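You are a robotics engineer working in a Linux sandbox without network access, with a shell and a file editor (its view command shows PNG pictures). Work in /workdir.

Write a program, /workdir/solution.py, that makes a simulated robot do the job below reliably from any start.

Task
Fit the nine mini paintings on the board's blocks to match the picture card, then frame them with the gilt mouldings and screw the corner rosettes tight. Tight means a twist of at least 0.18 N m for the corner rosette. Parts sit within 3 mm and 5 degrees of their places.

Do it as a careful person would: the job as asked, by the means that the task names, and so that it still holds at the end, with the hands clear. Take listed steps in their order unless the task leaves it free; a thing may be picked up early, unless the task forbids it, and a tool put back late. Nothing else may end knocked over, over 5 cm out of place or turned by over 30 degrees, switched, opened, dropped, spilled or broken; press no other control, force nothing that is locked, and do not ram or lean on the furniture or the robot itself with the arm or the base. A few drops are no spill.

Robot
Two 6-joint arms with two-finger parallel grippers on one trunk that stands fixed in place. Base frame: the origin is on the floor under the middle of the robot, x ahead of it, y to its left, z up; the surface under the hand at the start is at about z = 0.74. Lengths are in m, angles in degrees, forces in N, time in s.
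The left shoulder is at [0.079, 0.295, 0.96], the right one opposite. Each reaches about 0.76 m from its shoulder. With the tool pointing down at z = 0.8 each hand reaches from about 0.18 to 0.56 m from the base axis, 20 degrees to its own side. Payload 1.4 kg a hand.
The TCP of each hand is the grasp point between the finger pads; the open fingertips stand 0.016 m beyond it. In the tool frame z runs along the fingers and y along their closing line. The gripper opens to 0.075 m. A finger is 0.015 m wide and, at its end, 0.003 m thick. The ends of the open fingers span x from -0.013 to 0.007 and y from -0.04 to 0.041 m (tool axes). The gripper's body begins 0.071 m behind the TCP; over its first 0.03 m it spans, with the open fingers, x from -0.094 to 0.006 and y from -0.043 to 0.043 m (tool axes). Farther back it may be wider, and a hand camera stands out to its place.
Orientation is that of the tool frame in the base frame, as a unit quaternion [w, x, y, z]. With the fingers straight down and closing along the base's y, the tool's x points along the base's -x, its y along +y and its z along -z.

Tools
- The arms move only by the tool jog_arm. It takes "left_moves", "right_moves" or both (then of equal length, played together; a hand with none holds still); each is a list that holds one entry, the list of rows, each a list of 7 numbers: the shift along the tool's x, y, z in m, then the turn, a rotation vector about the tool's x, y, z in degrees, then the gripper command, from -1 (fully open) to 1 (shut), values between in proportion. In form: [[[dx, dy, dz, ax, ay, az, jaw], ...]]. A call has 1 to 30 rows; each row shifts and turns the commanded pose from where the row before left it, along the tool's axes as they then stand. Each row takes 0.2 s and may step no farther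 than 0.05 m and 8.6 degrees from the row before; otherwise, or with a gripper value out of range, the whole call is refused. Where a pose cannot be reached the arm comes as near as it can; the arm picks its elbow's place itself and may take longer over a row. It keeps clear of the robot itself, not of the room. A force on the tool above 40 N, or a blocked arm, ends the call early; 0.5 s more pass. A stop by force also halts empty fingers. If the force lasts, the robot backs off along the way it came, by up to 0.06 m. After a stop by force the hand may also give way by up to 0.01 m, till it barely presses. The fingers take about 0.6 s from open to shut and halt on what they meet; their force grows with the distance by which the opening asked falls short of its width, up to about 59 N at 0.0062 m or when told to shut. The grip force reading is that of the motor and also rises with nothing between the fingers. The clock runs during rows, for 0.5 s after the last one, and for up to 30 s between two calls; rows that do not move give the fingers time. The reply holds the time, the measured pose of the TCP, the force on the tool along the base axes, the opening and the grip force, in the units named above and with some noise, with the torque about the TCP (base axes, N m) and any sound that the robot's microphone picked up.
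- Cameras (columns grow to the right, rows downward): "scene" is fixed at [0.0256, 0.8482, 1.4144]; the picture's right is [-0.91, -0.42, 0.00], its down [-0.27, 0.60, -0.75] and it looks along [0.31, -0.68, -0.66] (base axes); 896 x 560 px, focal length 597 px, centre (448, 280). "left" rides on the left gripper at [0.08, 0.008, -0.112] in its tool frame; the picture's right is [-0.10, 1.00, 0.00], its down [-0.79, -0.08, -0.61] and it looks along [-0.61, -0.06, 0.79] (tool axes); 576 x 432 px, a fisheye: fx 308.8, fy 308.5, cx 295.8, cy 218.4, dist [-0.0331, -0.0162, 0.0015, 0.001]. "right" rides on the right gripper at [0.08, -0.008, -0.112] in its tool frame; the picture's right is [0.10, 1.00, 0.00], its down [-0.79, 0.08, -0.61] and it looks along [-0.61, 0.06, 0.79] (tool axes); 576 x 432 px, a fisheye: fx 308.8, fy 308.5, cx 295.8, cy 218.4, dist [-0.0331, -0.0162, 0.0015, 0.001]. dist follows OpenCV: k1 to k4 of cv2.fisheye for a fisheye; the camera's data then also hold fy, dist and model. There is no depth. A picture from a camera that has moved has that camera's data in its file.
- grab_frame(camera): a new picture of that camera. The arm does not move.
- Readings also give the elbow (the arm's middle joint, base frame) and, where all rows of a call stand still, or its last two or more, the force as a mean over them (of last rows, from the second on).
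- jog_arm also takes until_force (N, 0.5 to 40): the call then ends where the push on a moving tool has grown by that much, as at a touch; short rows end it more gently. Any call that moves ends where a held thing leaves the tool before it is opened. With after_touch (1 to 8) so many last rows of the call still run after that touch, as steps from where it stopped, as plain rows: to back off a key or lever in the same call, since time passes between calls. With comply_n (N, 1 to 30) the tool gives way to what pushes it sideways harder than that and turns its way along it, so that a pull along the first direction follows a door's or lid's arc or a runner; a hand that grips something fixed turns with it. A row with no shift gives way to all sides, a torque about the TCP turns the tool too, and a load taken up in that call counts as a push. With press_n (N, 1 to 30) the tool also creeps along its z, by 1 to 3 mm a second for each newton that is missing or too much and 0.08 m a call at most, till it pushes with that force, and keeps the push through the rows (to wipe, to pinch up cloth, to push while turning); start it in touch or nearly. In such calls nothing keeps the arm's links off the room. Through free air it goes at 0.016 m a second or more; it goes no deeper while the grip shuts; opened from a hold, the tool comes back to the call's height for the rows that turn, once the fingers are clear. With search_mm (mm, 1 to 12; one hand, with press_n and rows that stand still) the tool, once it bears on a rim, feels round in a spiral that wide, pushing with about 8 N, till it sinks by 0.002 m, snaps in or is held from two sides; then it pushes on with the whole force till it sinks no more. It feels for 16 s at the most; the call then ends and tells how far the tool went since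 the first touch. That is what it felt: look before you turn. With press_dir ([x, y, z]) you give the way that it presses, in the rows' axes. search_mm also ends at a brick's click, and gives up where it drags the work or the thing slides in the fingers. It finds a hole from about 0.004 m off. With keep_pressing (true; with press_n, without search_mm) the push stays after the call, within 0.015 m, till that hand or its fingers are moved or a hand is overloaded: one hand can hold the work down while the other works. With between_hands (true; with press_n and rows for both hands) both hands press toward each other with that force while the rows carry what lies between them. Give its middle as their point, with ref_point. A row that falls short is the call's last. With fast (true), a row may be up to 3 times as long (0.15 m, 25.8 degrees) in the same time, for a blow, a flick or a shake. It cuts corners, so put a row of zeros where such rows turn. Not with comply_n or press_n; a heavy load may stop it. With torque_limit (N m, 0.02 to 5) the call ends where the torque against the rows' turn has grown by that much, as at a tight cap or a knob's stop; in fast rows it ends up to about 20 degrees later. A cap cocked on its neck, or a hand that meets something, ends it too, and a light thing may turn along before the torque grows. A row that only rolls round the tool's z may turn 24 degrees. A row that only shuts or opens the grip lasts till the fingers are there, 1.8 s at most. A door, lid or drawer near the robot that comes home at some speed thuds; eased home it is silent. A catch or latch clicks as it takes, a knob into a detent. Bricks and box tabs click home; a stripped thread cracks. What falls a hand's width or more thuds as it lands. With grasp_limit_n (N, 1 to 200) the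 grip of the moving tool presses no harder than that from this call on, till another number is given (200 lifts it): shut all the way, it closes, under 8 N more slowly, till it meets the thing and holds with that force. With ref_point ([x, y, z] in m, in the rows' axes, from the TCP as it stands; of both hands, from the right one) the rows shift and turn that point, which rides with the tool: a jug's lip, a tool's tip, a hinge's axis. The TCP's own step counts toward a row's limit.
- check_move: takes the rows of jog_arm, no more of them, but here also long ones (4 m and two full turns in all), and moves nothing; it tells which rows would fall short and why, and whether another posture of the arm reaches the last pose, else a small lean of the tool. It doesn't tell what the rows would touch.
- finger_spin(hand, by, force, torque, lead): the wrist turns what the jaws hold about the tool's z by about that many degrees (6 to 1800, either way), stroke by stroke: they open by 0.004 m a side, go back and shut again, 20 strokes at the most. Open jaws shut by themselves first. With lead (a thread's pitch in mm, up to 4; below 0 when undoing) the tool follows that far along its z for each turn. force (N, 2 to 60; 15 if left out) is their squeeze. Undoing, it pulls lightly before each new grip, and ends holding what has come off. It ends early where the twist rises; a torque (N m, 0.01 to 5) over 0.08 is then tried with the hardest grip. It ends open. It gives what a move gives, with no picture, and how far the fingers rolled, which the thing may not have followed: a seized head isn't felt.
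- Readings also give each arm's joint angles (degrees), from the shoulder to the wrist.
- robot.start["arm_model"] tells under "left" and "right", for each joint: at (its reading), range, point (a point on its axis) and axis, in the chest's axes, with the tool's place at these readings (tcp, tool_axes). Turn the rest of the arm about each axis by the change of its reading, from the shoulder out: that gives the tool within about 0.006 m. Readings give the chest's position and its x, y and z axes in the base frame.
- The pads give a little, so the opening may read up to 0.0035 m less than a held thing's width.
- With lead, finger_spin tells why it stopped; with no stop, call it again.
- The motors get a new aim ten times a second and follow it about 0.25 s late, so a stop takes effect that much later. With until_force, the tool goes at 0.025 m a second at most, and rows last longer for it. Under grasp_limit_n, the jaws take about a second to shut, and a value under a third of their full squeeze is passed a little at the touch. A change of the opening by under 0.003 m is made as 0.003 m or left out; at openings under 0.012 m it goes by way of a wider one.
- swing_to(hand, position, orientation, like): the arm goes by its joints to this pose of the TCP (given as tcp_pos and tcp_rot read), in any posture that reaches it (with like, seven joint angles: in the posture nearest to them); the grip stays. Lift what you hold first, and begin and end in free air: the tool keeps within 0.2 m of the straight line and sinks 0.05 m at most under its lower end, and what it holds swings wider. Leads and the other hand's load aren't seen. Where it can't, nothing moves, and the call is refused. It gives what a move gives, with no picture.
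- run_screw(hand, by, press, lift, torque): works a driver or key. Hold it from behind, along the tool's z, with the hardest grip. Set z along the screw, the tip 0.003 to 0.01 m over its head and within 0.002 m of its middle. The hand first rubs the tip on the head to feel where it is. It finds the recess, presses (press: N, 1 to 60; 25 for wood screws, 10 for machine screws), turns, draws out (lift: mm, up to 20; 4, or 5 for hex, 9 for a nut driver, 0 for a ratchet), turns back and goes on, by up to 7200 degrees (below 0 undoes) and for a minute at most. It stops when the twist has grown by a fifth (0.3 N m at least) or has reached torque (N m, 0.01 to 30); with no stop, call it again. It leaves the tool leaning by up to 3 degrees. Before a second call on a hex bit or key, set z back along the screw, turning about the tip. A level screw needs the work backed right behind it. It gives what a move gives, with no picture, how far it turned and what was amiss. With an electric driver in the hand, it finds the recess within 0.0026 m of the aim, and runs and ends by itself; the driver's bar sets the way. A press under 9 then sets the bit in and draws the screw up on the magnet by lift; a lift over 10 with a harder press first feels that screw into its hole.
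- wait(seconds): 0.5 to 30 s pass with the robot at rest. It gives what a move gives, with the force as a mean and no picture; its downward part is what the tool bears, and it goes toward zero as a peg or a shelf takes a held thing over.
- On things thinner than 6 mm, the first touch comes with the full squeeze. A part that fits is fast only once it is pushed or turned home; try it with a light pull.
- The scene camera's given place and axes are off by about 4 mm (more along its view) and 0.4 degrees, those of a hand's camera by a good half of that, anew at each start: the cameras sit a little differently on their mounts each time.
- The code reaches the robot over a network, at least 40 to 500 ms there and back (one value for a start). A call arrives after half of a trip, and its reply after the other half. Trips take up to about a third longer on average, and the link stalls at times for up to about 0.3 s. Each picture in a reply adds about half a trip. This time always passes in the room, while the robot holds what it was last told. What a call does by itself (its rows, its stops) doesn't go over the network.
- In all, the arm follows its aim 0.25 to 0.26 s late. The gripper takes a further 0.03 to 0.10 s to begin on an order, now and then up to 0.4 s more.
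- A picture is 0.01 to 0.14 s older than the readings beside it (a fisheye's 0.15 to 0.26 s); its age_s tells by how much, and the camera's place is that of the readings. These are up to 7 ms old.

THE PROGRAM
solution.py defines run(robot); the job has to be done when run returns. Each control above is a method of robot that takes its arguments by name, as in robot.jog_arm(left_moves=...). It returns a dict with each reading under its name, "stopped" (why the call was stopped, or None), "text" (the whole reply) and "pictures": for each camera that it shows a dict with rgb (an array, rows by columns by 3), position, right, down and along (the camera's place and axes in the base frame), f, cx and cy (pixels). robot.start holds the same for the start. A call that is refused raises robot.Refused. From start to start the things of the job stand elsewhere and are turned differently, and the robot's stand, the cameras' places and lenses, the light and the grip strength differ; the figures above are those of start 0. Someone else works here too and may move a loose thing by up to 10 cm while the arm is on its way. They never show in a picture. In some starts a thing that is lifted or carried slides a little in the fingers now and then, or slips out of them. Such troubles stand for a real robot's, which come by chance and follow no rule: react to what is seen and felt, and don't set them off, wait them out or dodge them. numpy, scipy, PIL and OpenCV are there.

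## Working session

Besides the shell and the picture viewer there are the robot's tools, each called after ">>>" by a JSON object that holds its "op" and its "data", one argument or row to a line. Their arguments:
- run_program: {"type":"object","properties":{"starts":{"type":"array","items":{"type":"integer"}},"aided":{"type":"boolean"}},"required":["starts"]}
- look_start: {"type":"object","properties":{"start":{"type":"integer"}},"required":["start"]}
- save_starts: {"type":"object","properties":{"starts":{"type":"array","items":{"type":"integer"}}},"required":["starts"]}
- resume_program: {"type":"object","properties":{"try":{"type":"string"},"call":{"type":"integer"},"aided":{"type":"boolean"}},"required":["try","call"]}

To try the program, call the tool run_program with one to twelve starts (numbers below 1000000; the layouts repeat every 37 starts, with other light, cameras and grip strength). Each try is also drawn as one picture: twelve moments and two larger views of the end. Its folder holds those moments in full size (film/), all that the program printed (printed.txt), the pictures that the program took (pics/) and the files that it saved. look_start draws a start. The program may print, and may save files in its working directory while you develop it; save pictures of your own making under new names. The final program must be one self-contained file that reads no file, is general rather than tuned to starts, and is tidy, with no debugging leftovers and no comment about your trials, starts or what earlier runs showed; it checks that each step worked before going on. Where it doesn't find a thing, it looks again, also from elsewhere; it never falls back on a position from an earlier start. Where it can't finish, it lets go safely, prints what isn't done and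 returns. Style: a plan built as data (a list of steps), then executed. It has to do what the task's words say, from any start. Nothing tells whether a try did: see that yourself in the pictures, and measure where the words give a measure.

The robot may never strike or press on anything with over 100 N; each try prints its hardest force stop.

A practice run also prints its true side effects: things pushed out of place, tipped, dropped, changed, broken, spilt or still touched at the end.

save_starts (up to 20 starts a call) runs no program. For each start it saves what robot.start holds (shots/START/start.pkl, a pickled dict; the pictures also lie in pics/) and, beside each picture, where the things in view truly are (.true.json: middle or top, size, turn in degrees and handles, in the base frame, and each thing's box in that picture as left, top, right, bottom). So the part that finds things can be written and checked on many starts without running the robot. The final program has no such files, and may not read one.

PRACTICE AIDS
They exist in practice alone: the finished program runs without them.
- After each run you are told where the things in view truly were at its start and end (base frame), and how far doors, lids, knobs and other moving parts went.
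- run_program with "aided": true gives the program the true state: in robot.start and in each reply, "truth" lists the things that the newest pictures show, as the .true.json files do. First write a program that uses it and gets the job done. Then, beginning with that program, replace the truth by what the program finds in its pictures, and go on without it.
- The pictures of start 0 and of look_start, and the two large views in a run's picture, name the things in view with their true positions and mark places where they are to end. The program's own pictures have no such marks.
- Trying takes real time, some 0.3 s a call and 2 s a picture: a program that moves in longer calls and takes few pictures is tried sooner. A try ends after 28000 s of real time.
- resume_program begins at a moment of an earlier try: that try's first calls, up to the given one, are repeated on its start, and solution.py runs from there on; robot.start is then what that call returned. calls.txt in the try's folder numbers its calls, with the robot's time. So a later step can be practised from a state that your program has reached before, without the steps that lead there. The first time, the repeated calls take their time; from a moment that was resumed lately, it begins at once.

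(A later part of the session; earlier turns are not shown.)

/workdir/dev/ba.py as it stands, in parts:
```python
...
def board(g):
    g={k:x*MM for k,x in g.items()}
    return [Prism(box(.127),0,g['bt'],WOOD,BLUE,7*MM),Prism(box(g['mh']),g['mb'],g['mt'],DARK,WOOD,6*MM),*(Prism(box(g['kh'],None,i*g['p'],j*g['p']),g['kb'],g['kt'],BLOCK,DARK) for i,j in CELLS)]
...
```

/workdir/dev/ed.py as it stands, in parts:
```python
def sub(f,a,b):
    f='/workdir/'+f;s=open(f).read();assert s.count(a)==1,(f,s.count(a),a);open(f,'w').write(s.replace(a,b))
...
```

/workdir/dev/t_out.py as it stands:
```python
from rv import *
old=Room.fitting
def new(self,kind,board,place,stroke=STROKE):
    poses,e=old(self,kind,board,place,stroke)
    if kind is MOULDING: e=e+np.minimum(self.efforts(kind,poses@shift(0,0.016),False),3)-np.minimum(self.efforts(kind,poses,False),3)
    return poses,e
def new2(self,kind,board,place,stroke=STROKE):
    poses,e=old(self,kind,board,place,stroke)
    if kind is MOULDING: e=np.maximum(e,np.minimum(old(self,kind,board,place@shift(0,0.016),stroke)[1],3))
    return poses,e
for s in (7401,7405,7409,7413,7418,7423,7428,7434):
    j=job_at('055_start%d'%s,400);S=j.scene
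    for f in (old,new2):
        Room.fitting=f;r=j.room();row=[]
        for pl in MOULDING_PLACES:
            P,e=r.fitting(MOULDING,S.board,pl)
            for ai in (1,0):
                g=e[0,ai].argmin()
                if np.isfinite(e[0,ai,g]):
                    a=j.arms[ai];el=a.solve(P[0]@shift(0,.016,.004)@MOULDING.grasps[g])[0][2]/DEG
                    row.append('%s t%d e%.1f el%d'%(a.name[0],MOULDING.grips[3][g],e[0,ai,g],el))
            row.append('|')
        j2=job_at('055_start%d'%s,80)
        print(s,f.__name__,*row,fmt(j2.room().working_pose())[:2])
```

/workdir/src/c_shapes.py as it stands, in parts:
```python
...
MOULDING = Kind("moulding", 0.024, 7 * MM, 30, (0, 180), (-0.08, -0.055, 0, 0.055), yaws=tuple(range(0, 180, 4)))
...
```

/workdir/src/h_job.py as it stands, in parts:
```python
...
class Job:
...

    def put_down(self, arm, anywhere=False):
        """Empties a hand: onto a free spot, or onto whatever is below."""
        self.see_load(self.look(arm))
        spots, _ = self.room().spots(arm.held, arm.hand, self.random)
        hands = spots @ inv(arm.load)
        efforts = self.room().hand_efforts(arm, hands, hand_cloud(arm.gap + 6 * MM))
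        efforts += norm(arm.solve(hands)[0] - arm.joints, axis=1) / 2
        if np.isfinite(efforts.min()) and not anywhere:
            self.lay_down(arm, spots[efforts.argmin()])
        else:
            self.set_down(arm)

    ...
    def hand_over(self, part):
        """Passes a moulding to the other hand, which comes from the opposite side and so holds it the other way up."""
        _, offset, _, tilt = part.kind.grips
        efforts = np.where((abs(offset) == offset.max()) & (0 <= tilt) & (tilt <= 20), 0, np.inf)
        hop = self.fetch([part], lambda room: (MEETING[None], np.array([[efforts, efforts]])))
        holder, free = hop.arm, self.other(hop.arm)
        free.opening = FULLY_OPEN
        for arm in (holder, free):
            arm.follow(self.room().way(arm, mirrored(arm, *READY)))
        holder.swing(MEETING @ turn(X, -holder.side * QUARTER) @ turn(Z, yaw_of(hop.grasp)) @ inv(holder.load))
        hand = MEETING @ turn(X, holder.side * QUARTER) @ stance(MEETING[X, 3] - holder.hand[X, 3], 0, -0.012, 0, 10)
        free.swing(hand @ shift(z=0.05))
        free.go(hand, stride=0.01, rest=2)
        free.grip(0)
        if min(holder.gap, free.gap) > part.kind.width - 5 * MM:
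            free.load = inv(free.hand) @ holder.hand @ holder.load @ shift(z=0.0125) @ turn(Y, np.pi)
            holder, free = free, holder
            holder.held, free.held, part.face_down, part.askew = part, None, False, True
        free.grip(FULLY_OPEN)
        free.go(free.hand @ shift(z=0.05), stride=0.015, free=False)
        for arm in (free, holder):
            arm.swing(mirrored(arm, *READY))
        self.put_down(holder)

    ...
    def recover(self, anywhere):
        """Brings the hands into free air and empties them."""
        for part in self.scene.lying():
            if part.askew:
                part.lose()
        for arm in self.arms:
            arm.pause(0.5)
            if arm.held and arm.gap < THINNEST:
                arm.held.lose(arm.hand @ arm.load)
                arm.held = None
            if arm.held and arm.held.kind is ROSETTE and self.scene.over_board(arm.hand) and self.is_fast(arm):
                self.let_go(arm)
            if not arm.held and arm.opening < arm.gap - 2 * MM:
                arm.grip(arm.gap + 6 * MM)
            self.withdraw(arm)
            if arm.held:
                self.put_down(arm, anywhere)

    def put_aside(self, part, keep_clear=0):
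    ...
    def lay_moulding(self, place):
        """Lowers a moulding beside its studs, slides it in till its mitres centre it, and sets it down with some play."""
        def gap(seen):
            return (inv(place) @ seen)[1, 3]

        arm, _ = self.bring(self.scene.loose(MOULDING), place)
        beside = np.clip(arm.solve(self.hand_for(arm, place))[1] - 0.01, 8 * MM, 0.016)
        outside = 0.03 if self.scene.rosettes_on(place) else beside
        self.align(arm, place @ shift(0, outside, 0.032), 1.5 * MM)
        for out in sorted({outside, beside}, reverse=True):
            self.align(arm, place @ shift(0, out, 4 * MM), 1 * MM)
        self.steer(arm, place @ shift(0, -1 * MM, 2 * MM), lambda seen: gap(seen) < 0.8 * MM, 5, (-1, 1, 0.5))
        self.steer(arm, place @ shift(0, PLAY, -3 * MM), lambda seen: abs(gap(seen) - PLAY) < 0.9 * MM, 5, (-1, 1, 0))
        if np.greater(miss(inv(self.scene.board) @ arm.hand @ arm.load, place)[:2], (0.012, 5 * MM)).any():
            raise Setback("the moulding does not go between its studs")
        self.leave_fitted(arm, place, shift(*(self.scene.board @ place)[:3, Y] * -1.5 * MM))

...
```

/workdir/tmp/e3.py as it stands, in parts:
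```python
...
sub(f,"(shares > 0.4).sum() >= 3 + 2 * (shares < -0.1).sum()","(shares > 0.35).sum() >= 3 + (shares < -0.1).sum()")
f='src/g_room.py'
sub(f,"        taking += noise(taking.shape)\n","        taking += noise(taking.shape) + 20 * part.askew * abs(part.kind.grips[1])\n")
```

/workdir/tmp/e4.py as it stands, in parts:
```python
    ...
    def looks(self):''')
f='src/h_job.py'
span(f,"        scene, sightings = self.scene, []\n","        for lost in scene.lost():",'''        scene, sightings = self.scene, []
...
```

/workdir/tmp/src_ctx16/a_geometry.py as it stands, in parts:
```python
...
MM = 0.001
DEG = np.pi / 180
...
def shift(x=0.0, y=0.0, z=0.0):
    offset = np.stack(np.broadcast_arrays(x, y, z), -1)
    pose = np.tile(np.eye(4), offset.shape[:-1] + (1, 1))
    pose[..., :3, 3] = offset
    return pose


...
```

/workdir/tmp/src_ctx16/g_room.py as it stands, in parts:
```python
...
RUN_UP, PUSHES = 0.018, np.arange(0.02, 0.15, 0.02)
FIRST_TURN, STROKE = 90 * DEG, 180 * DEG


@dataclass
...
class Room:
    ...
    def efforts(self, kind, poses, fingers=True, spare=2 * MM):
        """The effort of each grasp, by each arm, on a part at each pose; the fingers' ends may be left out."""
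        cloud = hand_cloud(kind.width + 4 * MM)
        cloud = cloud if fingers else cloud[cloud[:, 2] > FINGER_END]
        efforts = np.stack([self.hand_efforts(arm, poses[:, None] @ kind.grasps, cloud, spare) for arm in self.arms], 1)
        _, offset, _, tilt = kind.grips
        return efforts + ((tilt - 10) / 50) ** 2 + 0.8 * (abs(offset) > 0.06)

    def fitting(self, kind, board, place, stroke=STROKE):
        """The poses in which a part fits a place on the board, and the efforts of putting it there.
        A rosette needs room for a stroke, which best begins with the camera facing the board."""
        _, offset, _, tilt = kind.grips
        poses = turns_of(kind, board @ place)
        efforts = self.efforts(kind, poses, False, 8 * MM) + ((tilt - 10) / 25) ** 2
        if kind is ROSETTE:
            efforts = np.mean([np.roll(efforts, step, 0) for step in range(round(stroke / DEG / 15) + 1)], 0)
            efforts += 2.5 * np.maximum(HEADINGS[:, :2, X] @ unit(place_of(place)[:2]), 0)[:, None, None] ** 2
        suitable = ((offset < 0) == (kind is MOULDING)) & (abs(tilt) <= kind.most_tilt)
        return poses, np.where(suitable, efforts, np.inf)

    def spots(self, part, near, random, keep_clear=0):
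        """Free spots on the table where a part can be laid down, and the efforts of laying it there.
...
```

```bash
cd /workdir; python - <<'E'
import sys;sys.path.insert(0,'dev')
from ed import *
sub('src/g_room.py','''        A rosette needs room for a stroke, which best begins with the camera facing the board."""''','''        A moulding comes in from beside it. A rosette needs room for a stroke, which best begins with the camera facing the board."""''')
sub('src/g_room.py','''        efforts = self.efforts(kind, poses, False, 8 * MM) + ((tilt - 10) / 25) ** 2''','''        efforts = self.efforts(kind, poses @ shift(0, BESIDE * (kind is MOULDING)), False, 8 * MM) + ((tilt - 10) / 25) ** 2''')
sub('src/g_room.py','''FIRST_TURN, STROKE = 90 * DEG, 180 * DEG
''','''FIRST_TURN, STROKE = 90 * DEG, 180 * DEG
BESIDE = 8 * MM  # a moulding is lowered at least this far outside its place, to clear the studs
''')
sub('src/h_job.py','- 0.01, 8 * MM, 0.016)','- 0.01, BESIDE, 2 * BESIDE)')
E
cd dev; sed -i 's/for f in (old,new2):/for f in (old,):/' t_out.py; python t_out.py; cd ..; sed -n 318,345p runs/055_start7409/trace.txt | cut -c1-150
```

```text
7401 fitting r t20 e0.5 el41 l t20 e0.2 el51 | r t20 e0.2 el47 l t10 e0.0 el119 | r t10 e0.0 el114 l t10 e0.0 el52 | r t10 e0.0 el115 l t10 e0.0 el123 | [392.  20.]
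7405 fitting r t30 e0.8 el49 l t10 e0.0 el49 | r t20 e0.5 el42 l t10 e0.0 el123 | r t10 e0.0 el112 l t10 e0.0 el60 | r t10 e0.0 el113 l t10 e0.0 el127 | [398.  20.]
7409 fitting r t30 e0.8 el53 l t10 e0.0 el47 | r t20 e0.2 el47 l t10 e0.0 el122 | r t10 e0.0 el113 l t10 e0.0 el56 | r t10 e0.0 el115 l t10 e0.0 el125 | [398.  20.]
7413 fitting r t20 e0.2 el54 l t20 e0.2 el56 | r t20 e0.2 el54 l t10 e0.0 el121 | r t10 e0.0 el118 l t10 e0.0 el54 | r t10 e0.0 el118 l t10 e0.0 el124 | [404.  20.]
7418 fitting r t20 e0.2 el55 l t30 e0.8 el47 | r t10 e0.2 el44 l t10 e0.0 el113 | r t10 e0.0 el120 l t20 e0.2 el53 | r t10 e0.0 el121 l t10 e0.0 el116 | [392.  20.]
7423 fitting r t20 e0.3 el46 l t20 e0.2 el53 | r t20 e0.5 el43 l t10 e0.0 el120 | r t10 e0.0 el115 l t10 e0.0 el57 | r t10 e0.0 el115 l t10 e0.0 el124 | [398.  20.]
7428 fitting r t30 e1.0 el45 l t20 e0.7 el39 | r t20 e0.2 el54 l t10 e0.0 el115 | r t10 e0.0 el112 l t20 e0.2 el53 | r t10 e0.0 el117 l t10 e0.0 el118 | [398.   0.]
7434 fitting r t20 e0.2 el56 l t20 e0.3 el46 | r t10 e0.0 el55 l t10 e0.0 el116 | r t10 e0.0 el121 l t20 e0.2 el48 | r t10 e0.0 el125 l t10 e0.0 el116 | [398. -20.]
 730 1102.6  touch -0.2 kin [-0.2 -1.2 -0.6] Fz 2.8
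 733 1105.7  see_work [ -1.5   0.4   6.6   0.1  -0.3 134.7] B [401.1  18.3   0. ] n167 s0.80 F [ 0.5  0.1 -0.8] L [-1.  -1.7] p9.6 s0.75
 736 1109.9  touch 0.1 kin [ 0.4  0.8 -0.6] Fz 4.2
 739 1113.0  see_work [ -2.7  -0.5   4.7   0.6   0.2 135. ] B [400.8  18.6   0.1] n179 s0.84 F [-0.7 -0.6 -0.1] L [-1.  -1.7] p9.6 s0.78
 742 1117.2  touch 0.2 kin [-0.2  1.1 -0.3] Fz 3.7
 745 1120.2  see_work [ -3.1  -0.2   2.4   0.5   0.5 134.9] B [401.2  18.3  -0. ] n168 s0.96 F [-0.3  0.4 -0.5] L [-1.  -1.7] p9.6 s0.75
 747 1123.4  touch -0.2 kin [ 0.2  0.1 -0.5] Fz 1.6
 750 1126.4  see_work [  0.8  -0.9   4.8  -0.2   0.2 135. ] B [400.4  19.   -0. ] n171 s0.88 F [ 1.1 -0.1 -0.5] L [-1.8 -1.7] p9.6 s0.72
 753 1130.6  touch 0.9 kin [ 0.  -1.4  0.6] Fz 2.1
 755 1132.0  see_work [ -3.9   0.7   6.9   0.5  -0.2 135.3] B [400.2  18.9  -0.3] n192 s0.83 F [ 1.7  1.  -0.2] L [-2.  -1.7] p9.6 s0.72
 758 1136.0  touch 1.2 kin [-1.1 -2.5  1.3] Fz 0.2
 761 1139.0  see_work [  1.    1.5   9.9  -0.3  -0.8 134.7] B [400.2  18.6  -0. ] n158 s0.79 F [-1.4 -0.4  1.2] L [-1.9 -1.7] p9.6 s0.78
 764 1143.0  touch 1.2 kin [0.1 2.2 0.7] Fz 3.0
 767 1146.0  see_work [ -3.3  -0.    4.1   0.5   0.3 135. ] B [400.3  18.9   0. ] n195 s0.90 F [1.6 1.1 0.3] L [-1.9 -1.7] p9.6 s0.78
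 769 1149.2  touch 1.1 kin [-0.5 -1.4  0.6] Fz 3.3
 772 1152.2  see_work [ -0.1   4.7   8.4  -0.3  -0.7 135.1] B [400.8  18.   -0.1] n169 s0.82 F [-0.2  0.5  1.2] L [-1.8 -1.7] p9.6 s0.81
 775 1156.5  touch 0.9 kin [0.6 1.6 0.5] Fz 2.3
 777 1157.9  see_work [ -5.4  -1.    3.2   0.6   0.5 134.9] B [400.5  18.8  -0. ] n202 s0.96 F [ 1.2  0.9 -0.7] L [-1.7 -1.7] p9.6 s0.81
 779 1160.9  touch 0.6 kin [-1.3 -1.5  0.4] Fz 2.5
 781 1162.3  see_work [ -3.6   1.6   4.9   0.4  -0.  134.9] B [400.5  18.3   0. ] n193 s0.89 F [-0.5  0.1 -0.3] L [-1.4 -1.7] p9.6 s0.84
 784 1166.5  touch 0.9 kin [ 0.4 -1.2  0.3] Fz 3.4
 787 1169.5  see_work [ -3.5  -0.5   4.    0.4   0.6 135.3] B [400.   18.8  -0. ] n191 s0.90 F [ 1.8  1.1 -0.1] L [-1.7 -1.7] p9.6 s0.94
 790 1173.7  touch 0.7 kin [-0.5 -1.8  0.4] Fz 2.7
 793 1176.7  see_work [ -1.2   2.6   8.4   0.1  -0.4 135.2] B [400.7  18.1  -0.1] n175 s0.82 F [-0.5 -1.4  0.4] L [-1.7 -1.7] p9.6 s0.97
 796 1181.0  touch 1.2 kin [-0.3  0.3  0.8] Fz 3.0
 796 1181.0  SETBACK Setback('the rosette does not go onto its stud')
 796 1181.0  ===== recover real 1259 cpu 139
 801 1186.1  is_fast False Fz -1.0 z4.9
```

```bash
cd /workdir; python - <<'E'
import sys;sys.path.insert(0,'dev')
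from ed import *
sub('src/h_job.py','''    def put_down(self, arm, anywhere=False):
        """Empties a hand: onto a free spot, or onto whatever is below."""''','''    def put_down(self, arm):
        """Empties a hand onto a free spot, or, if it reaches none, onto whatever is below."""''')
sub('src/h_job.py','''        if np.isfinite(efforts.min()) and not anywhere:''','''        if np.isfinite(efforts.min()):''')
sub('src/h_job.py','''                self.put_down(arm, anywhere)
''','''                (self.set_down if anywhere else self.put_down)(arm)
''')
sub('src/h_job.py','''"""Brings the hands into free air and empties them."""''','''"""Brings the hands into free air and empties them, as a last resort anywhere."""''')
sub('src/h_job.py','''        """Passes a moulding to the other hand, which comes from the opposite side and so holds it the other way up."""''',
'''        """Passes a moulding to the other hand, which comes from the opposite side and so holds it the other way up.
        That grasp is blind, so the moulding counts as askew until it lies on the table again."""''')
sub('src/g_room.py','''        """The poses in which a part fits a place on the board, and the efforts of putting it there.
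        A moulding comes in from beside it. A rosette needs room for a stroke, which best begins with the camera facing the board."""''','''        """The poses in which a part fits a place on the board, and the efforts of putting it there. A moulding
        comes in from beside it. A rosette needs room for a stroke, which best begins with the camera facing the board."""''')
E
python dev/build.py; grep -n "#" solution.py | grep -v "# ---" | cut -c1-170; grep -n "open(\|import\|print(\|truth\|pickle" solution.py; awk 'length>140{print FNR": "length}' solution.py; cp solution.py tmp/plain_057.py; rm -rf tmp/src_ctx16; cp -r src tmp/src_ctx16
```

```text
2282 lines
117:# A hand's frame lies between the ends of the fingers: z runs up the fingers, y along their
118:# closing line and x away from the hand's camera.
128:STEADY_ELBOW, ELBOW_STEP = 35 * DEG, 7 * DEG  # a straighter elbow sways, and a faster one falls behind
130:FLEX = 0.15 * MM  # how far the fingertips give for each newton, unseen by the motors
131:# How far off a calibration may be: six joints, the base's place and lean, the camera's mount.
133:USUAL_POSTURE = np.array([0, 35, 85, 60, 0, 0]) * DEG  # here the fingertips lie within millimetres of where they are read
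268:            self.reset_aim()  # a joint that merely sags
341:# Each thing's frame lies under its middle, with z up. A shape is a list of upright prisms.
458:THINNEST = 7 * MM  # fingers that close farther hold nothing
472:# Where the parts belong, in the board's frame; the top of the card's picture points away from the robot.
475:# Clockwise: a rosette that is being tightened drags out the moulding on its other side, which the one before then holds.
478:SUNK = -2 * MM  # a rosette's height over its place once it has slipped onto its stud
988:        self.card_relief = np.float32(np.clip((GRID_X - 0.54) * np.tan(60 * DEG), 0, 0.29))  # until the card is found
1139:        if part.kind is ROSETTE and self.over_board(guess):  # its rim may be gold on gold
1287:BESIDE = 8 * MM  # a moulding is lowered at least this far outside its place, to clear the studs
1332:        strain += 2 * ((x < 0.16) & (abs(y) < 0.46))  # the robot's platform hides the fingers' work from the camera
1472:# Hand poses of the left arm (x, y, z, heading, tilt); the right arm mirrors them.
1477:MEETING = shift(0.47, 0, 0.98)  # where a moulding passes from hand to hand
1479:SEEN_OFF = shift(0.9 * MM)  # a held rosette looks this much farther from the camera than its hole is
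1480:GRIP_HEIGHT = 0.0315  # of the fingertips on a started rosette, in the board's frame: any lower, they sweep the mouldings out
1481:LIGHT_PULL = 3  # N
1482:PLAY = 2 * MM  # left between mouldings and studs at first: a rosette that snaps onto its stud jolts the board
1483:TWIST_RISE, TIGHT = 0.15, 0.38  # N m; TIGHT leaves room for the error of the reading
8:from contextlib import suppress
9:from dataclasses import dataclass, replace
10:from functools import cached_property, partial
11:from itertools import groupby, product
13:import cv2
14:import numpy as np
15:from numpy.linalg import inv, norm
16:from scipy.optimize import least_squares, linprog
17:from scipy.spatial.transform import Rotation
2258:        print(f"{name}: {setback}")
2282:    print("Not done: " + "; ".join(undone) if undone else "Done.")
```

>>> {"op": "run_program", "data": {
  "starts": [37000,37003,37007,37011,37015,37020,37026,37031]
}}

```text
start 37000: the program ran to its end; ended at 3566 s after 1971 calls; force stops 0; side effects: none; picture: runs/057_start37000/film.png
truly, at the start (base frame, m): mounting board middle [0.38, 0.09, 0.757], turned -90.0 degrees; mini painting middle [0.267, 0.345, 0.746], turned -172.0 degrees; mini painting middle [0.234, 0.535, 0.746], turned 76.0 degrees; mini painting middle [0.403, 0.434, 0.746], turned 32.0 degrees; mini painting middle [0.32, 0.454, 0.746], turned 166.0 degrees; mini painting middle [0.336, 0.545, 0.746], turned 160.0 degrees; mini painting middle [0.557, 0.234, 0.746], turned 6.0 degrees; mini painting middle [0.214, 0.198, 0.746], turned 92.0 degrees; mini painting middle [0.568, 0.082, 0.746], turned 13.0 degrees; mini painting middle [0.489, 0.49, 0.746], turned -63.0 degrees; gilt moulding middle [0.328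, -0.104, 0.747], turned -1.0 degrees; gilt moulding middle [0.38, -0.146, 0.747], turned -180.0 degrees; gilt moulding middle [0.325, -0.205, 0.747], turned 179.0 degrees; gilt moulding middle [0.376, -0.28, 0.747], turned -1.0 degrees; corner rosette middle [0.648, -0.259, 0.746], turned 69.0 degrees; corner rosette middle [0.583, -0.199, 0.746], turned -68.0 degrees
truly, at the end (base frame, m): mounting board middle [0.381, 0.057, 0.757], turned -94.0 degrees; mini painting middle [0.452, 0.118, 0.762], turned -94.0 degrees; mini painting middle [0.447, 0.052, 0.762], turned -94.0 degrees; mini painting middle [0.442, -0.014, 0.762], turned -94.0 degrees; mini painting middle [0.386, 0.122, 0.762], turned -94.0 degrees; mini painting middle [0.381, 0.057, 0.762], turned -94.0 degrees; mini painting middle [0.377, -0.009, 0.762], turned -94.0 degrees; mini painting middle [0.321, 0.127, 0.762], turned -94.0 degrees; mini painting middle [0.316, 0.061, 0.762], turned -94.0 degrees; mini painting middle [0.311, -0.004, 0.762], turned -94.0 degrees; gilt moulding middle [0.374, -0.057, 0.759], turned -4.0 degrees; gilt moulding middle [0.496, 0.049, 0.759], turned 86.0 degrees; gilt moulding middle [0.39, 0.171, 0.759], turned 176.0 degrees; gilt moulding middle [0.267, 0.066, 0.759], turned -94.0 degrees; corner rosette middle [0.487, -0.066, 0.772], turned -168.0 degrees; corner rosette middle [0.275, 0.18, 0.772], turned -46.0 degrees
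bring the board within reach: the moulding is not where it was
fit painting 4: stopped in row 8 (left hand): the held thing left the tool; the commanded pose is now the measured one
start rosette 1: the rosette does not go onto its stud
start rosette 2: the rosette does not go onto its stud
Done.

start 37003: the program ran to its end; ended at 2594 s after 1488 calls; force stops 0; side effects: none; picture: runs/057_start37003/film.png
truly, at the start (base frame, m): mounting board middle [0.363, 0.001, 0.757], turned -95.0 degrees; mini painting middle [0.534, 0.217, 0.746], turned 38.0 degrees; mini painting middle [0.272, 0.205, 0.746], turned -154.0 degrees; mini painting middle [0.371, 0.493, 0.746], turned 152.0 degrees; mini painting middle [0.464, 0.432, 0.746], turned -9.0 degrees; mini painting middle [0.27, 0.417, 0.746], turned -13.0 degrees; mini painting middle [0.328, 0.312, 0.746], turned 166.0 degrees; mini painting middle [0.561, 0.039, 0.746], turned 57.0 degrees; mini painting middle [0.375, 0.203, 0.746], turned -19.0 degrees; mini painting middle [0.42, 0.295, 0.746], turned -163.0 degrees; gilt moulding middle [0.346, -0.189, 0.747], turned -2.0 degrees; gilt moulding middle [0.331, -0.248, 0.747], turned -177.0 degrees; gilt moulding middle [0.358, -0.312, 0.747], turned 179.0 degrees; gilt moulding middle [0.399, -0.415, 0.747], turned 177.0 degrees; corner rosette middle [0.288, -0.484, 0.746], turned 125.0 degrees; corner rosette middle [0.64, -0.33, 0.746], turned -24.0 degrees
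truly, at the end (base frame, m): mounting board middle [0.375, 0.005, 0.757], turned -92.0 degrees; mini painting middle [0.444, 0.069, 0.762], turned -93.0 degrees; mini painting middle [0.442, 0.003, 0.762], turned -92.0 degrees; mini painting middle [0.439, -0.063, 0.762], turned -92.0 degrees; mini painting middle [0.378, 0.071, 0.762], turned -93.0 degrees; mini painting middle [0.375, 0.004, 0.762], turned -92.0 degrees; mini painting middle [0.373, -0.061, 0.762], turned -92.0 degrees; mini painting middle [0.312, 0.073, 0.762], turned -92.0 degrees; mini painting middle [0.31, 0.007, 0.762], turned -92.0 degrees; mini painting middle [0.307, -0.059, 0.762], turned -93.0 degrees; gilt moulding middle [0.37, -0.11, 0.759], turned -2.0 degrees; gilt moulding middle [0.379, 0.119, 0.759], turned 178.0 degrees; gilt moulding middle [0.26, 0.008, 0.759], turned -92.0 degrees; gilt moulding middle [0.49, 0.001, 0.759], turned 88.0 degrees; corner rosette middle [0.486, -0.114, 0.772], turned 173.0 degrees; corner rosette middle [0.264, 0.124, 0.772], turned 17.0 degrees
lay moulding 1: left hand out of reach, approached as far as the arm can
Done.

start 37007: the program ran to its end; ended at 2936 s after 1792 calls; force stops 0; side effects: none; picture: runs/057_start37007/film.png
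truly, at the start (base frame, m): mounting board middle [0.41, 0.136, 0.757], turned -95.0 degrees; mini painting middle [0.505, 0.479, 0.746], turned 71.0 degrees; mini painting middle [0.301, 0.328, 0.746], turned 129.0 degrees; mini painting middle [0.607, 0.185, 0.746], turned -107.0 degrees; mini painting middle [0.301, 0.547, 0.746], turned -77.0 degrees; mini painting middle [0.659, 0.596, 0.746], turned -64.0 degrees; mini painting middle [0.528, 0.34, 0.746], turned -35.0 degrees; mini painting middle [0.468, 0.602, 0.746], turned -55.0 degrees; mini painting middle [0.607, 0.486, 0.746], turned -29.0 degrees; mini painting middle [0.441, 0.394, 0.746], turned 43.0 degrees; gilt moulding middle [0.436, -0.032, 0.747], turned 0.0 degrees; gilt moulding middle [0.45, -0.075, 0.747], turned 179.0 degrees; gilt moulding middle [0.38, -0.163, 0.747], turned 4.0 degrees; gilt moulding middle [0.481, -0.361, 0.747], turned 13.0 degrees; corner rosette middle [0.277, -0.367, 0.746], turned 56.0 degrees; corner rosette middle [0.623, -0.234, 0.746], turned 54.0 degrees
truly, at the end (base frame, m): mounting board middle [0.405, 0.107, 0.757], turned -94.0 degrees; mini painting middle [0.476, 0.167, 0.762], turned -94.0 degrees; mini painting middle [0.471, 0.101, 0.762], turned -94.0 degrees; mini painting middle [0.466, 0.036, 0.762], turned -94.0 degrees; mini painting middle [0.41, 0.172, 0.762], turned -94.0 degrees; mini painting middle [0.405, 0.107, 0.762], turned -94.0 degrees; mini painting middle [0.4, 0.041, 0.762], turned -94.0 degrees; mini painting middle [0.344, 0.177, 0.762], turned -94.0 degrees; mini painting middle [0.339, 0.111, 0.762], turned -94.0 degrees; mini painting middle [0.335, 0.046, 0.762], turned -94.0 degrees; gilt moulding middle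 [0.52, 0.098, 0.759], turned 86.0 degrees; gilt moulding middle [0.291, 0.116, 0.759], turned -94.0 degrees; gilt moulding middle [0.415, 0.221, 0.759], turned 176.0 degrees; gilt moulding middle [0.397, -0.008, 0.759], turned -5.0 degrees; corner rosette middle [0.282, 0.001, 0.772], turned 103.0 degrees; corner rosette middle [0.528, 0.213, 0.772], turned -145.0 degrees
fit painting 5: there is nowhere to look from
lay moulding 2: stopped in row 4 (right hand): the held thing left the tool; the commanded pose is now the measured one
Done.

start 37011: the program ran to its end; ended at 3459 s after 1774 calls; force stops 0; side effects: none; picture: runs/057_start37011/film.png
truly, at the start (base frame, m): mounting board middle [0.38, -0.01, 0.757], turned -90.0 degrees; mini painting middle [0.377, 0.339, 0.746], turned 154.0 degrees; mini painting middle [0.243, 0.182, 0.746], turned -131.0 degrees; mini painting middle [0.591, 0.352, 0.746], turned 94.0 degrees; mini painting middle [0.583, 0.28, 0.746], turned 93.0 degrees; mini painting middle [0.371, 0.439, 0.746], turned -155.0 degrees; mini painting middle [0.371, 0.243, 0.746], turned 108.0 degrees; mini painting middle [0.242, 0.302, 0.746], turned 88.0 degrees; mini painting middle [0.212, -0.011, 0.746], turned 180.0 degrees; mini painting middle [0.565, 0.116, 0.746], turned 142.0 degrees; gilt moulding middle [0.382, -0.191, 0.747], turned -1.0 degrees; gilt moulding middle [0.325, -0.242, 0.747], turned 176.0 degrees; gilt moulding middle [0.392, -0.298, 0.747], turned -178.0 degrees; gilt moulding middle [0.595, -0.419, 0.747], turned -3.0 degrees; corner rosette middle [0.404, -0.508, 0.746], turned -139.0 degrees; corner rosette middle [0.392, -0.37, 0.746], turned -90.0 degrees
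truly, at the end (base frame, m): mounting board middle [0.381, -0.022, 0.757], turned -90.0 degrees; mini painting middle [0.448, 0.044, 0.762], turned -90.0 degrees; mini painting middle [0.448, -0.022, 0.762], turned -90.0 degrees; mini painting middle [0.448, -0.088, 0.762], turned -90.0 degrees; mini painting middle [0.382, 0.043, 0.762], turned -90.0 degrees; mini painting middle [0.382, -0.022, 0.762], turned -90.0 degrees; mini painting middle [0.382, -0.088, 0.762], turned -90.0 degrees; mini painting middle [0.316, 0.044, 0.762], turned -90.0 degrees; mini painting middle [0.316, -0.023, 0.762], turned -90.0 degrees; mini painting middle [0.316, -0.088, 0.762], turned -90.0 degrees; gilt moulding middle [0.382, -0.137, 0.759], turned 0.0 degrees; gilt moulding middle [0.267, -0.023, 0.759], turned -90.0 degrees; gilt moulding middle [0.381, 0.092, 0.759], turned 180.0 degrees; gilt moulding middle [0.497, -0.023, 0.759], turned 90.0 degrees; corner rosette middle [0.496, -0.137, 0.772], turned -86.0 degrees; corner rosette middle [0.496, 0.093, 0.772], turned -135.0 degrees
fit painting 1: the fingers met something
fit painting 3: the spot on the table is not free
recover: the spot on the table is not free
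recover: the spot on the table is not free
recover: the spot on the table is not free
fit painting 8: right hand out of reach, approached as far as the arm can
fit painting 3: the painting is not where it was
tighten rosette 1: the rosette does not get tight
Done.

start 37015: the program ran to its end; ended at 2971 s after 1538 calls; force stops 0; side effects: none; picture: runs/057_start37015/film.png
truly, at the start (base frame, m): mounting board middle [0.408, 0.079, 0.757], turned 4.0 degrees; mini painting middle [0.298, 0.267, 0.746], turned 141.0 degrees; mini painting middle [0.216, 0.553, 0.746], turned 166.0 degrees; mini painting middle [0.57, 0.506, 0.746], turned -74.0 degrees; mini painting middle [0.451, 0.48, 0.746], turned -170.0 degrees; mini painting middle [0.414, 0.279, 0.746], turned 139.0 degrees; mini painting middle [0.226, 0.069, 0.746], turned -167.0 degrees; mini painting middle [0.345, 0.434, 0.746], turned 12.0 degrees; mini painting middle [0.474, 0.555, 0.746], turned -174.0 degrees; mini painting middle [0.488, 0.359, 0.746], turned -100.0 degrees; gilt moulding middle [0.365, -0.094, 0.747], turned 1.0 degrees; gilt moulding middle [0.333, -0.156, 0.747], turned 178.0 degrees; gilt moulding middle [0.38, -0.202, 0.747], turned -180.0 degrees; gilt moulding middle [0.378, -0.301, 0.747], turned 6.0 degrees; corner rosette middle [0.631, -0.232, 0.746], turned -88.0 degrees; corner rosette middle [0.557, -0.159, 0.746], turned -34.0 degrees
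truly, at the end (base frame, m): mounting board middle [0.402, 0.063, 0.757], turned 0.0 degrees; mini painting middle [0.469, 0.128, 0.762], turned -90.0 degrees; mini painting middle [0.468, 0.062, 0.762], turned -90.0 degrees; mini painting middle [0.468, -0.004, 0.762], turned -91.0 degrees; mini painting middle [0.403, 0.129, 0.762], turned -90.0 degrees; mini painting middle [0.402, 0.063, 0.762], turned -90.0 degrees; mini painting middle [0.402, -0.003, 0.762], turned -90.0 degrees; mini painting middle [0.337, 0.129, 0.762], turned -90.0 degrees; mini painting middle [0.336, 0.063, 0.762], turned -90.0 degrees; mini painting middle [0.336, -0.003, 0.762], turned -90.0 degrees; gilt moulding middle [0.288, 0.064, 0.759], turned -90.0 degrees; gilt moulding middle [0.401, -0.052, 0.759], turned 0.0 degrees; gilt moulding middle [0.403, 0.177, 0.759], turned 180.0 degrees; gilt moulding middle [0.517, 0.062, 0.759], turned 90.0 degrees; corner rosette middle [0.288, 0.179, 0.772], turned -45.0 degrees; corner rosette middle [0.286, -0.051, 0.772], turned 61.0 degrees
lay moulding 3: the moulding is not where it was
Done.

start 37020: the program ran to its end; ended at 2660 s after 1520 calls; force stops 0; side effects: none; picture: runs/057_start37020/film.png
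truly, at the start (base frame, m): mounting board middle [0.295, 0.096, 0.757], turned 82.0 degrees; mini painting middle [0.288, 0.306, 0.746], turned -116.0 degrees; mini painting middle [0.593, 0.401, 0.746], turned 19.0 degrees; mini painting middle [0.494, 0.25, 0.746], turned -57.0 degrees; mini painting middle [0.225, 0.589, 0.746], turned -123.0 degrees; mini painting middle [0.401, 0.592, 0.746], turned 46.0 degrees; mini painting middle [0.371, 0.331, 0.746], turned 30.0 degrees; mini painting middle [0.497, 0.355, 0.746], turned 57.0 degrees; mini painting middle [0.487, 0.01, 0.746], turned 6.0 degrees; mini painting middle [0.307, 0.51, 0.746], turned 1.0 degrees; gilt moulding middle [0.376, -0.099, 0.747], turned 0.0 degrees; gilt moulding middle [0.319, -0.15, 0.747], turned 179.0 degrees; gilt moulding middle [0.354, -0.218, 0.747], turned 180.0 degrees; gilt moulding middle [0.313, -0.269, 0.747], turned -3.0 degrees; corner rosette middle [0.609, -0.191, 0.746], turned 109.0 degrees; corner rosette middle [0.326, -0.348, 0.746], turned 67.0 degrees
truly, at the end (base frame, m): mounting board middle [0.315, 0.074, 0.757], turned 87.0 degrees; mini painting middle [0.384, 0.136, 0.762], turned -93.0 degrees; mini painting middle [0.381, 0.07, 0.762], turned -93.0 degrees; mini painting middle [0.378, 0.004, 0.762], turned -93.0 degrees; mini painting middle [0.318, 0.139, 0.762], turned -93.0 degrees; mini painting middle [0.315, 0.074, 0.762], turned -93.0 degrees; mini painting middle [0.313, 0.008, 0.762], turned -93.0 degrees; mini painting middle [0.253, 0.142, 0.762], turned -93.0 degrees; mini painting middle [0.25, 0.076, 0.762], turned -93.0 degrees; mini painting middle [0.247, 0.01, 0.762], turned -93.0 degrees; gilt moulding middle [0.309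, -0.041, 0.759], turned -3.0 degrees; gilt moulding middle [0.43, 0.069, 0.759], turned 87.0 degrees; gilt moulding middle [0.32, 0.188, 0.759], turned 177.0 degrees; gilt moulding middle [0.201, 0.08, 0.759], turned -93.0 degrees; corner rosette middle [0.205, 0.194, 0.772], turned 141.0 degrees; corner rosette middle [0.425, -0.046, 0.772], turned 129.0 degrees
fit painting 3: the painting is not where it was
Done.

start 37026: the program ran to its end; ended at 2630 s after 1550 calls; force stops 0; side effects: none; picture: runs/057_start37026/film.png
truly, at the start (base frame, m): mounting board middle [0.34, 0.016, 0.757], turned -87.0 degrees; mini painting middle [0.572, 0.244, 0.746], turned -111.0 degrees; mini painting middle [0.235, 0.228, 0.746], turned 156.0 degrees; mini painting middle [0.497, 0.47, 0.746], turned 10.0 degrees; mini painting middle [0.357, 0.231, 0.746], turned 175.0 degrees; mini painting middle [0.319, 0.359, 0.746], turned -65.0 degrees; mini painting middle [0.522, 0.149, 0.746], turned -17.0 degrees; mini painting middle [0.438, 0.219, 0.746], turned 108.0 degrees; mini painting middle [0.523, -0.016, 0.746], turned -111.0 degrees; mini painting middle [0.638, 0.363, 0.746], turned 53.0 degrees; gilt moulding middle [0.387, -0.158, 0.747], turned 3.0 degrees; gilt moulding middle [0.383, -0.212, 0.747], turned -180.0 degrees; gilt moulding middle [0.41, -0.316, 0.747], turned 169.0 degrees; gilt moulding middle [0.588, -0.287, 0.747], turned 85.0 degrees; corner rosette middle [0.222, -0.288, 0.746], turned 152.0 degrees; corner rosette middle [0.208, -0.35, 0.746], turned -160.0 degrees
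truly, at the end (base frame, m): mounting board middle [0.37, 0.015, 0.757], turned -92.0 degrees; mini painting middle [0.439, 0.078, 0.762], turned -93.0 degrees; mini painting middle [0.436, 0.013, 0.762], turned -91.0 degrees; mini painting middle [0.434, -0.054, 0.762], turned -92.0 degrees; mini painting middle [0.373, 0.081, 0.762], turned -92.0 degrees; mini painting middle [0.37, 0.015, 0.762], turned -92.0 degrees; mini painting middle [0.368, -0.051, 0.762], turned -93.0 degrees; mini painting middle [0.307, 0.084, 0.762], turned -92.0 degrees; mini painting middle [0.304, 0.018, 0.762], turned -92.0 degrees; mini painting middle [0.302, -0.048, 0.762], turned -92.0 degrees; gilt moulding middle [0.365, -0.099, 0.759], turned -2.0 degrees; gilt moulding middle [0.255, 0.02, 0.759], turned -92.0 degrees; gilt moulding middle [0.375, 0.13, 0.759], turned 178.0 degrees; gilt moulding middle [0.486, 0.011, 0.759], turned 88.0 degrees; corner rosette middle [0.49, 0.126, 0.772], turned 81.0 degrees; corner rosette middle [0.26, 0.135, 0.772], turned -170.0 degrees
lay moulding 1: stopped in row 6 (right hand): the held thing left the tool; the commanded pose is now the measured one
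Done.

start 37031: the program ran to its end; ended at 2778 s after 1517 calls; force stops 0; side effects: none; picture: runs/057_start37031/film.png
truly, at the start (base frame, m): mounting board middle [0.52, 0.091, 0.757], turned -88.0 degrees; mini painting middle [0.358, 0.27, 0.746], turned -104.0 degrees; mini painting middle [0.552, 0.393, 0.746], turned 8.0 degrees; mini painting middle [0.678, 0.34, 0.746], turned -23.0 degrees; mini painting middle [0.478, 0.539, 0.746], turned 128.0 degrees; mini painting middle [0.336, 0.467, 0.746], turned 52.0 degrees; mini painting middle [0.432, 0.284, 0.746], turned -87.0 degrees; mini painting middle [0.351, 0.372, 0.746], turned 87.0 degrees; mini painting middle [0.659, 0.503, 0.746], turned -75.0 degrees; mini painting middle [0.462, 0.386, 0.746], turned 6.0 degrees; gilt moulding middle [0.492, -0.098, 0.747], turned 178.0 degrees; gilt moulding middle [0.519, -0.163, 0.747], turned 175.0 degrees; gilt moulding middle [0.445, -0.218, 0.747], turned 0.0 degrees; gilt moulding middle [0.531, -0.268, 0.747], turned -1.0 degrees; corner rosette middle [0.528, -0.36, 0.746], turned 102.0 degrees; corner rosette middle [0.651, -0.377, 0.746], turned 61.0 degrees
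truly, at the end (base frame, m): mounting board middle [0.51, 0.082, 0.757], turned -90.0 degrees; mini painting middle [0.576, 0.148, 0.762], turned -90.0 degrees; mini painting middle [0.575, 0.082, 0.762], turned -90.0 degrees; mini painting middle [0.575, 0.016, 0.762], turned -90.0 degrees; mini painting middle [0.51, 0.148, 0.762], turned -91.0 degrees; mini painting middle [0.509, 0.083, 0.762], turned -90.0 degrees; mini painting middle [0.509, 0.016, 0.762], turned -91.0 degrees; mini painting middle [0.444, 0.148, 0.762], turned -90.0 degrees; mini painting middle [0.443, 0.082, 0.762], turned -90.0 degrees; mini painting middle [0.443, 0.016, 0.762], turned -90.0 degrees; gilt moulding middle [0.511, 0.197, 0.759], turned -180.0 degrees; gilt moulding middle [0.395, 0.082, 0.759], turned -90.0 degrees; gilt moulding middle [0.51, -0.032, 0.759], turned 0.0 degrees; gilt moulding middle [0.625, 0.082, 0.759], turned 90.0 degrees; corner rosette middle [0.625, 0.197, 0.772], turned -23.0 degrees; corner rosette middle [0.395, 0.197, 0.772], turned -9.0 degrees
Done.
```

```bash
cd /workdir; ls runs/057_start37011 runs/057_start37011/film; ls runs/057_start37011/pics | tail -4; head -5 runs/057_start37011/calls.txt; cat dev/mont.py; cmp solution.py tmp/plain_057.py && echo same
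```

```text
runs/057_start37011:
calls.txt
film
film.png
pics
printed.txt
solution.py

runs/057_start37011/film:
00_0s.png
01_70s.png
02_201s.png
03_316s.png
04_485s.png
05_927s.png
06_1150s.png
07_1573s.png
08_1939s.png
09_2390s.png
10_3265s.png
11_3459s.png
996_right.json
996_right.png
998_right.json
998_right.png
1 2.8 s jog_arm
2 7.5 s jog_arm
3 9.4 s wait
4 9.8 s grab_frame
5 13.1 s jog_arm
import sys,cv2,numpy as np
def mont(files,out,cols=2,scale=1.0,crop=None,label=True):
    ims=[]
    for f in files:
        im=cv2.imread(f) if isinstance(f,str) else f
        if crop: im=im[crop[1]:crop[3],crop[0]:crop[2]]
        if scale!=1: im=cv2.resize(im,None,fx=scale,fy=scale,interpolation=cv2.INTER_CUBIC if scale>1 else cv2.INTER_AREA)
        im=im.copy()
        if label and isinstance(f,str): cv2.putText(im,f[-32:],(4,14),0,0.45,(0,255,255),1)
        ims.append(im)
    h=max(i.shape[0] for i in ims);w=max(i.shape[1] for i in ims)
    rows=(len(ims)+cols-1)//cols
    M=np.zeros((rows*h,cols*w,3),np.uint8)
    for k,i in enumerate(ims):
        M[k//cols*h:k//cols*h+i.shape[0],k%cols*w:k%cols*w+i.shape[1]]=i
    cv2.imwrite(out,M)
if __name__=='__main__':
    mont(sys.argv[4:],sys.argv[1],int(sys.argv[2]),float(sys.argv[3]))
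same
```

View /workdir/runs/057_start37011/film.png

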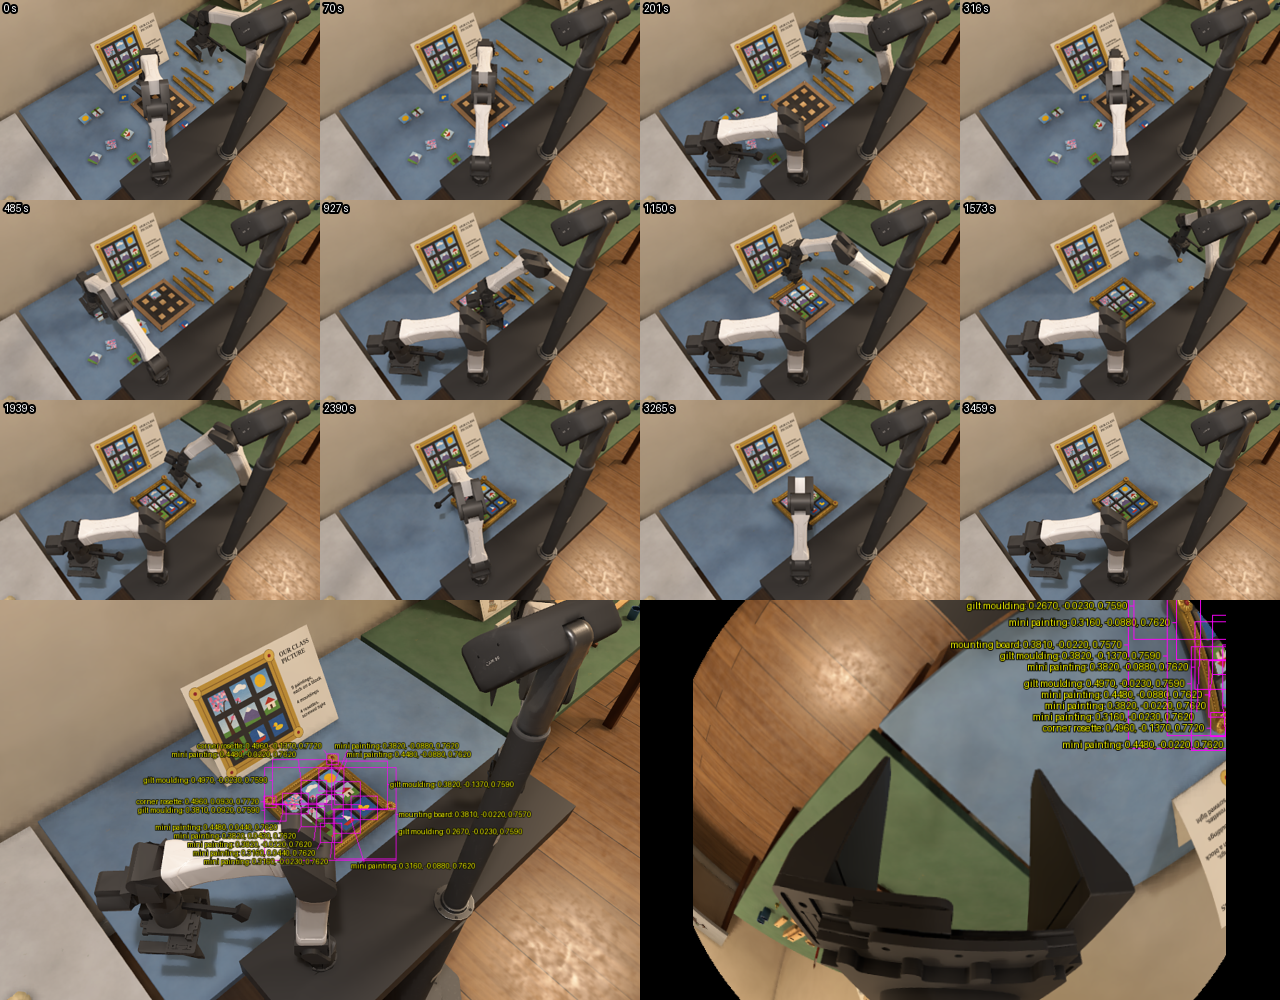

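```bash
cd /workdir; cmp solution.py tmp/plain_057.py && echo same; wc -l solution.py; ls runs | tail -12; ls runs/057_start37000 runs/057_start37000/film; cat dev/mont.py
```

```text
same
2282 solution.py
055_start7423
055_start7428
055_start7434
056_start7423
057_start37000
057_start37003
057_start37007
057_start37011
057_start37015
057_start37020
057_start37026
057_start37031
runs/057_start37000:
calls.txt
film
film.png
pics
printed.txt
solution.py

runs/057_start37000/film:
00_0s.png
01_63s.png
02_166s.png
03_306s.png
04_591s.png
05_902s.png
06_1236s.png
07_1524s.png
08_2088s.png
09_2570s.png
10_3332s.png
11_3566s.png
import sys,cv2,numpy as np
def mont(files,out,cols=2,scale=1.0,crop=None,label=True):
    ims=[]
    for f in files:
        im=cv2.imread(f) if isinstance(f,str) else f
        if crop: im=im[crop[1]:crop[3],crop[0]:crop[2]]
        if scale!=1: im=cv2.resize(im,None,fx=scale,fy=scale,interpolation=cv2.INTER_CUBIC if scale>1 else cv2.INTER_AREA)
        im=im.copy()
        if label and isinstance(f,str): cv2.putText(im,f[-32:],(4,14),0,0.45,(0,255,255),1)
        ims.append(im)
    h=max(i.shape[0] for i in ims);w=max(i.shape[1] for i in ims)
    rows=(len(ims)+cols-1)//cols
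    M=np.zeros((rows*h,cols*w,3),np.uint8)
    for k,i in enumerate(ims):
        M[k//cols*h:k//cols*h+i.shape[0],k%cols*w:k%cols*w+i.shape[1]]=i
    cv2.imwrite(out,M)
if __name__=='__main__':
    mont(sys.argv[4:],sys.argv[1],int(sys.argv[2]),float(sys.argv[3]))
```

```bash
cd /workdir; for s in 37000 37003 37007 37011 37015 37020 37026 37031; do ls runs/057_start$s/film/11_*; ls runs/057_start$s/pics | tail -4; done; python dev/mont.py tmp/ends057a.png 2 1.0 runs/057_start{37000,37003,37007,37011}/film/11_*; python dev/mont.py tmp/ends057b.png 2 1.0 runs/057_start{37015,37020,37026,37031}/film/11_*
```

```text
runs/057_start37000/film/11_3566s.png
993_right.json
993_right.png
999_right.json
999_right.png
runs/057_start37003/film/11_2594s.png
986_left.json
986_left.png
994_left.json
994_left.png
runs/057_start37007/film/11_2936s.png
997_left.json
997_left.png
999_left.json
999_left.png
runs/057_start37011/film/11_3459s.png
996_right.json
996_right.png
998_right.json
998_right.png
runs/057_start37015/film/11_2971s.png
992_right.json
992_right.png
997_left.json
997_left.png
runs/057_start37020/film/11_2660s.png
987_left.json
987_left.png
998_left.json
998_left.png
runs/057_start37026/film/11_2630s.png
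988_left.json
988_left.png
999_left.json
999_left.png
runs/057_start37031/film/11_2778s.png
986_left.json
986_left.png
997_left.json
997_left.png
```

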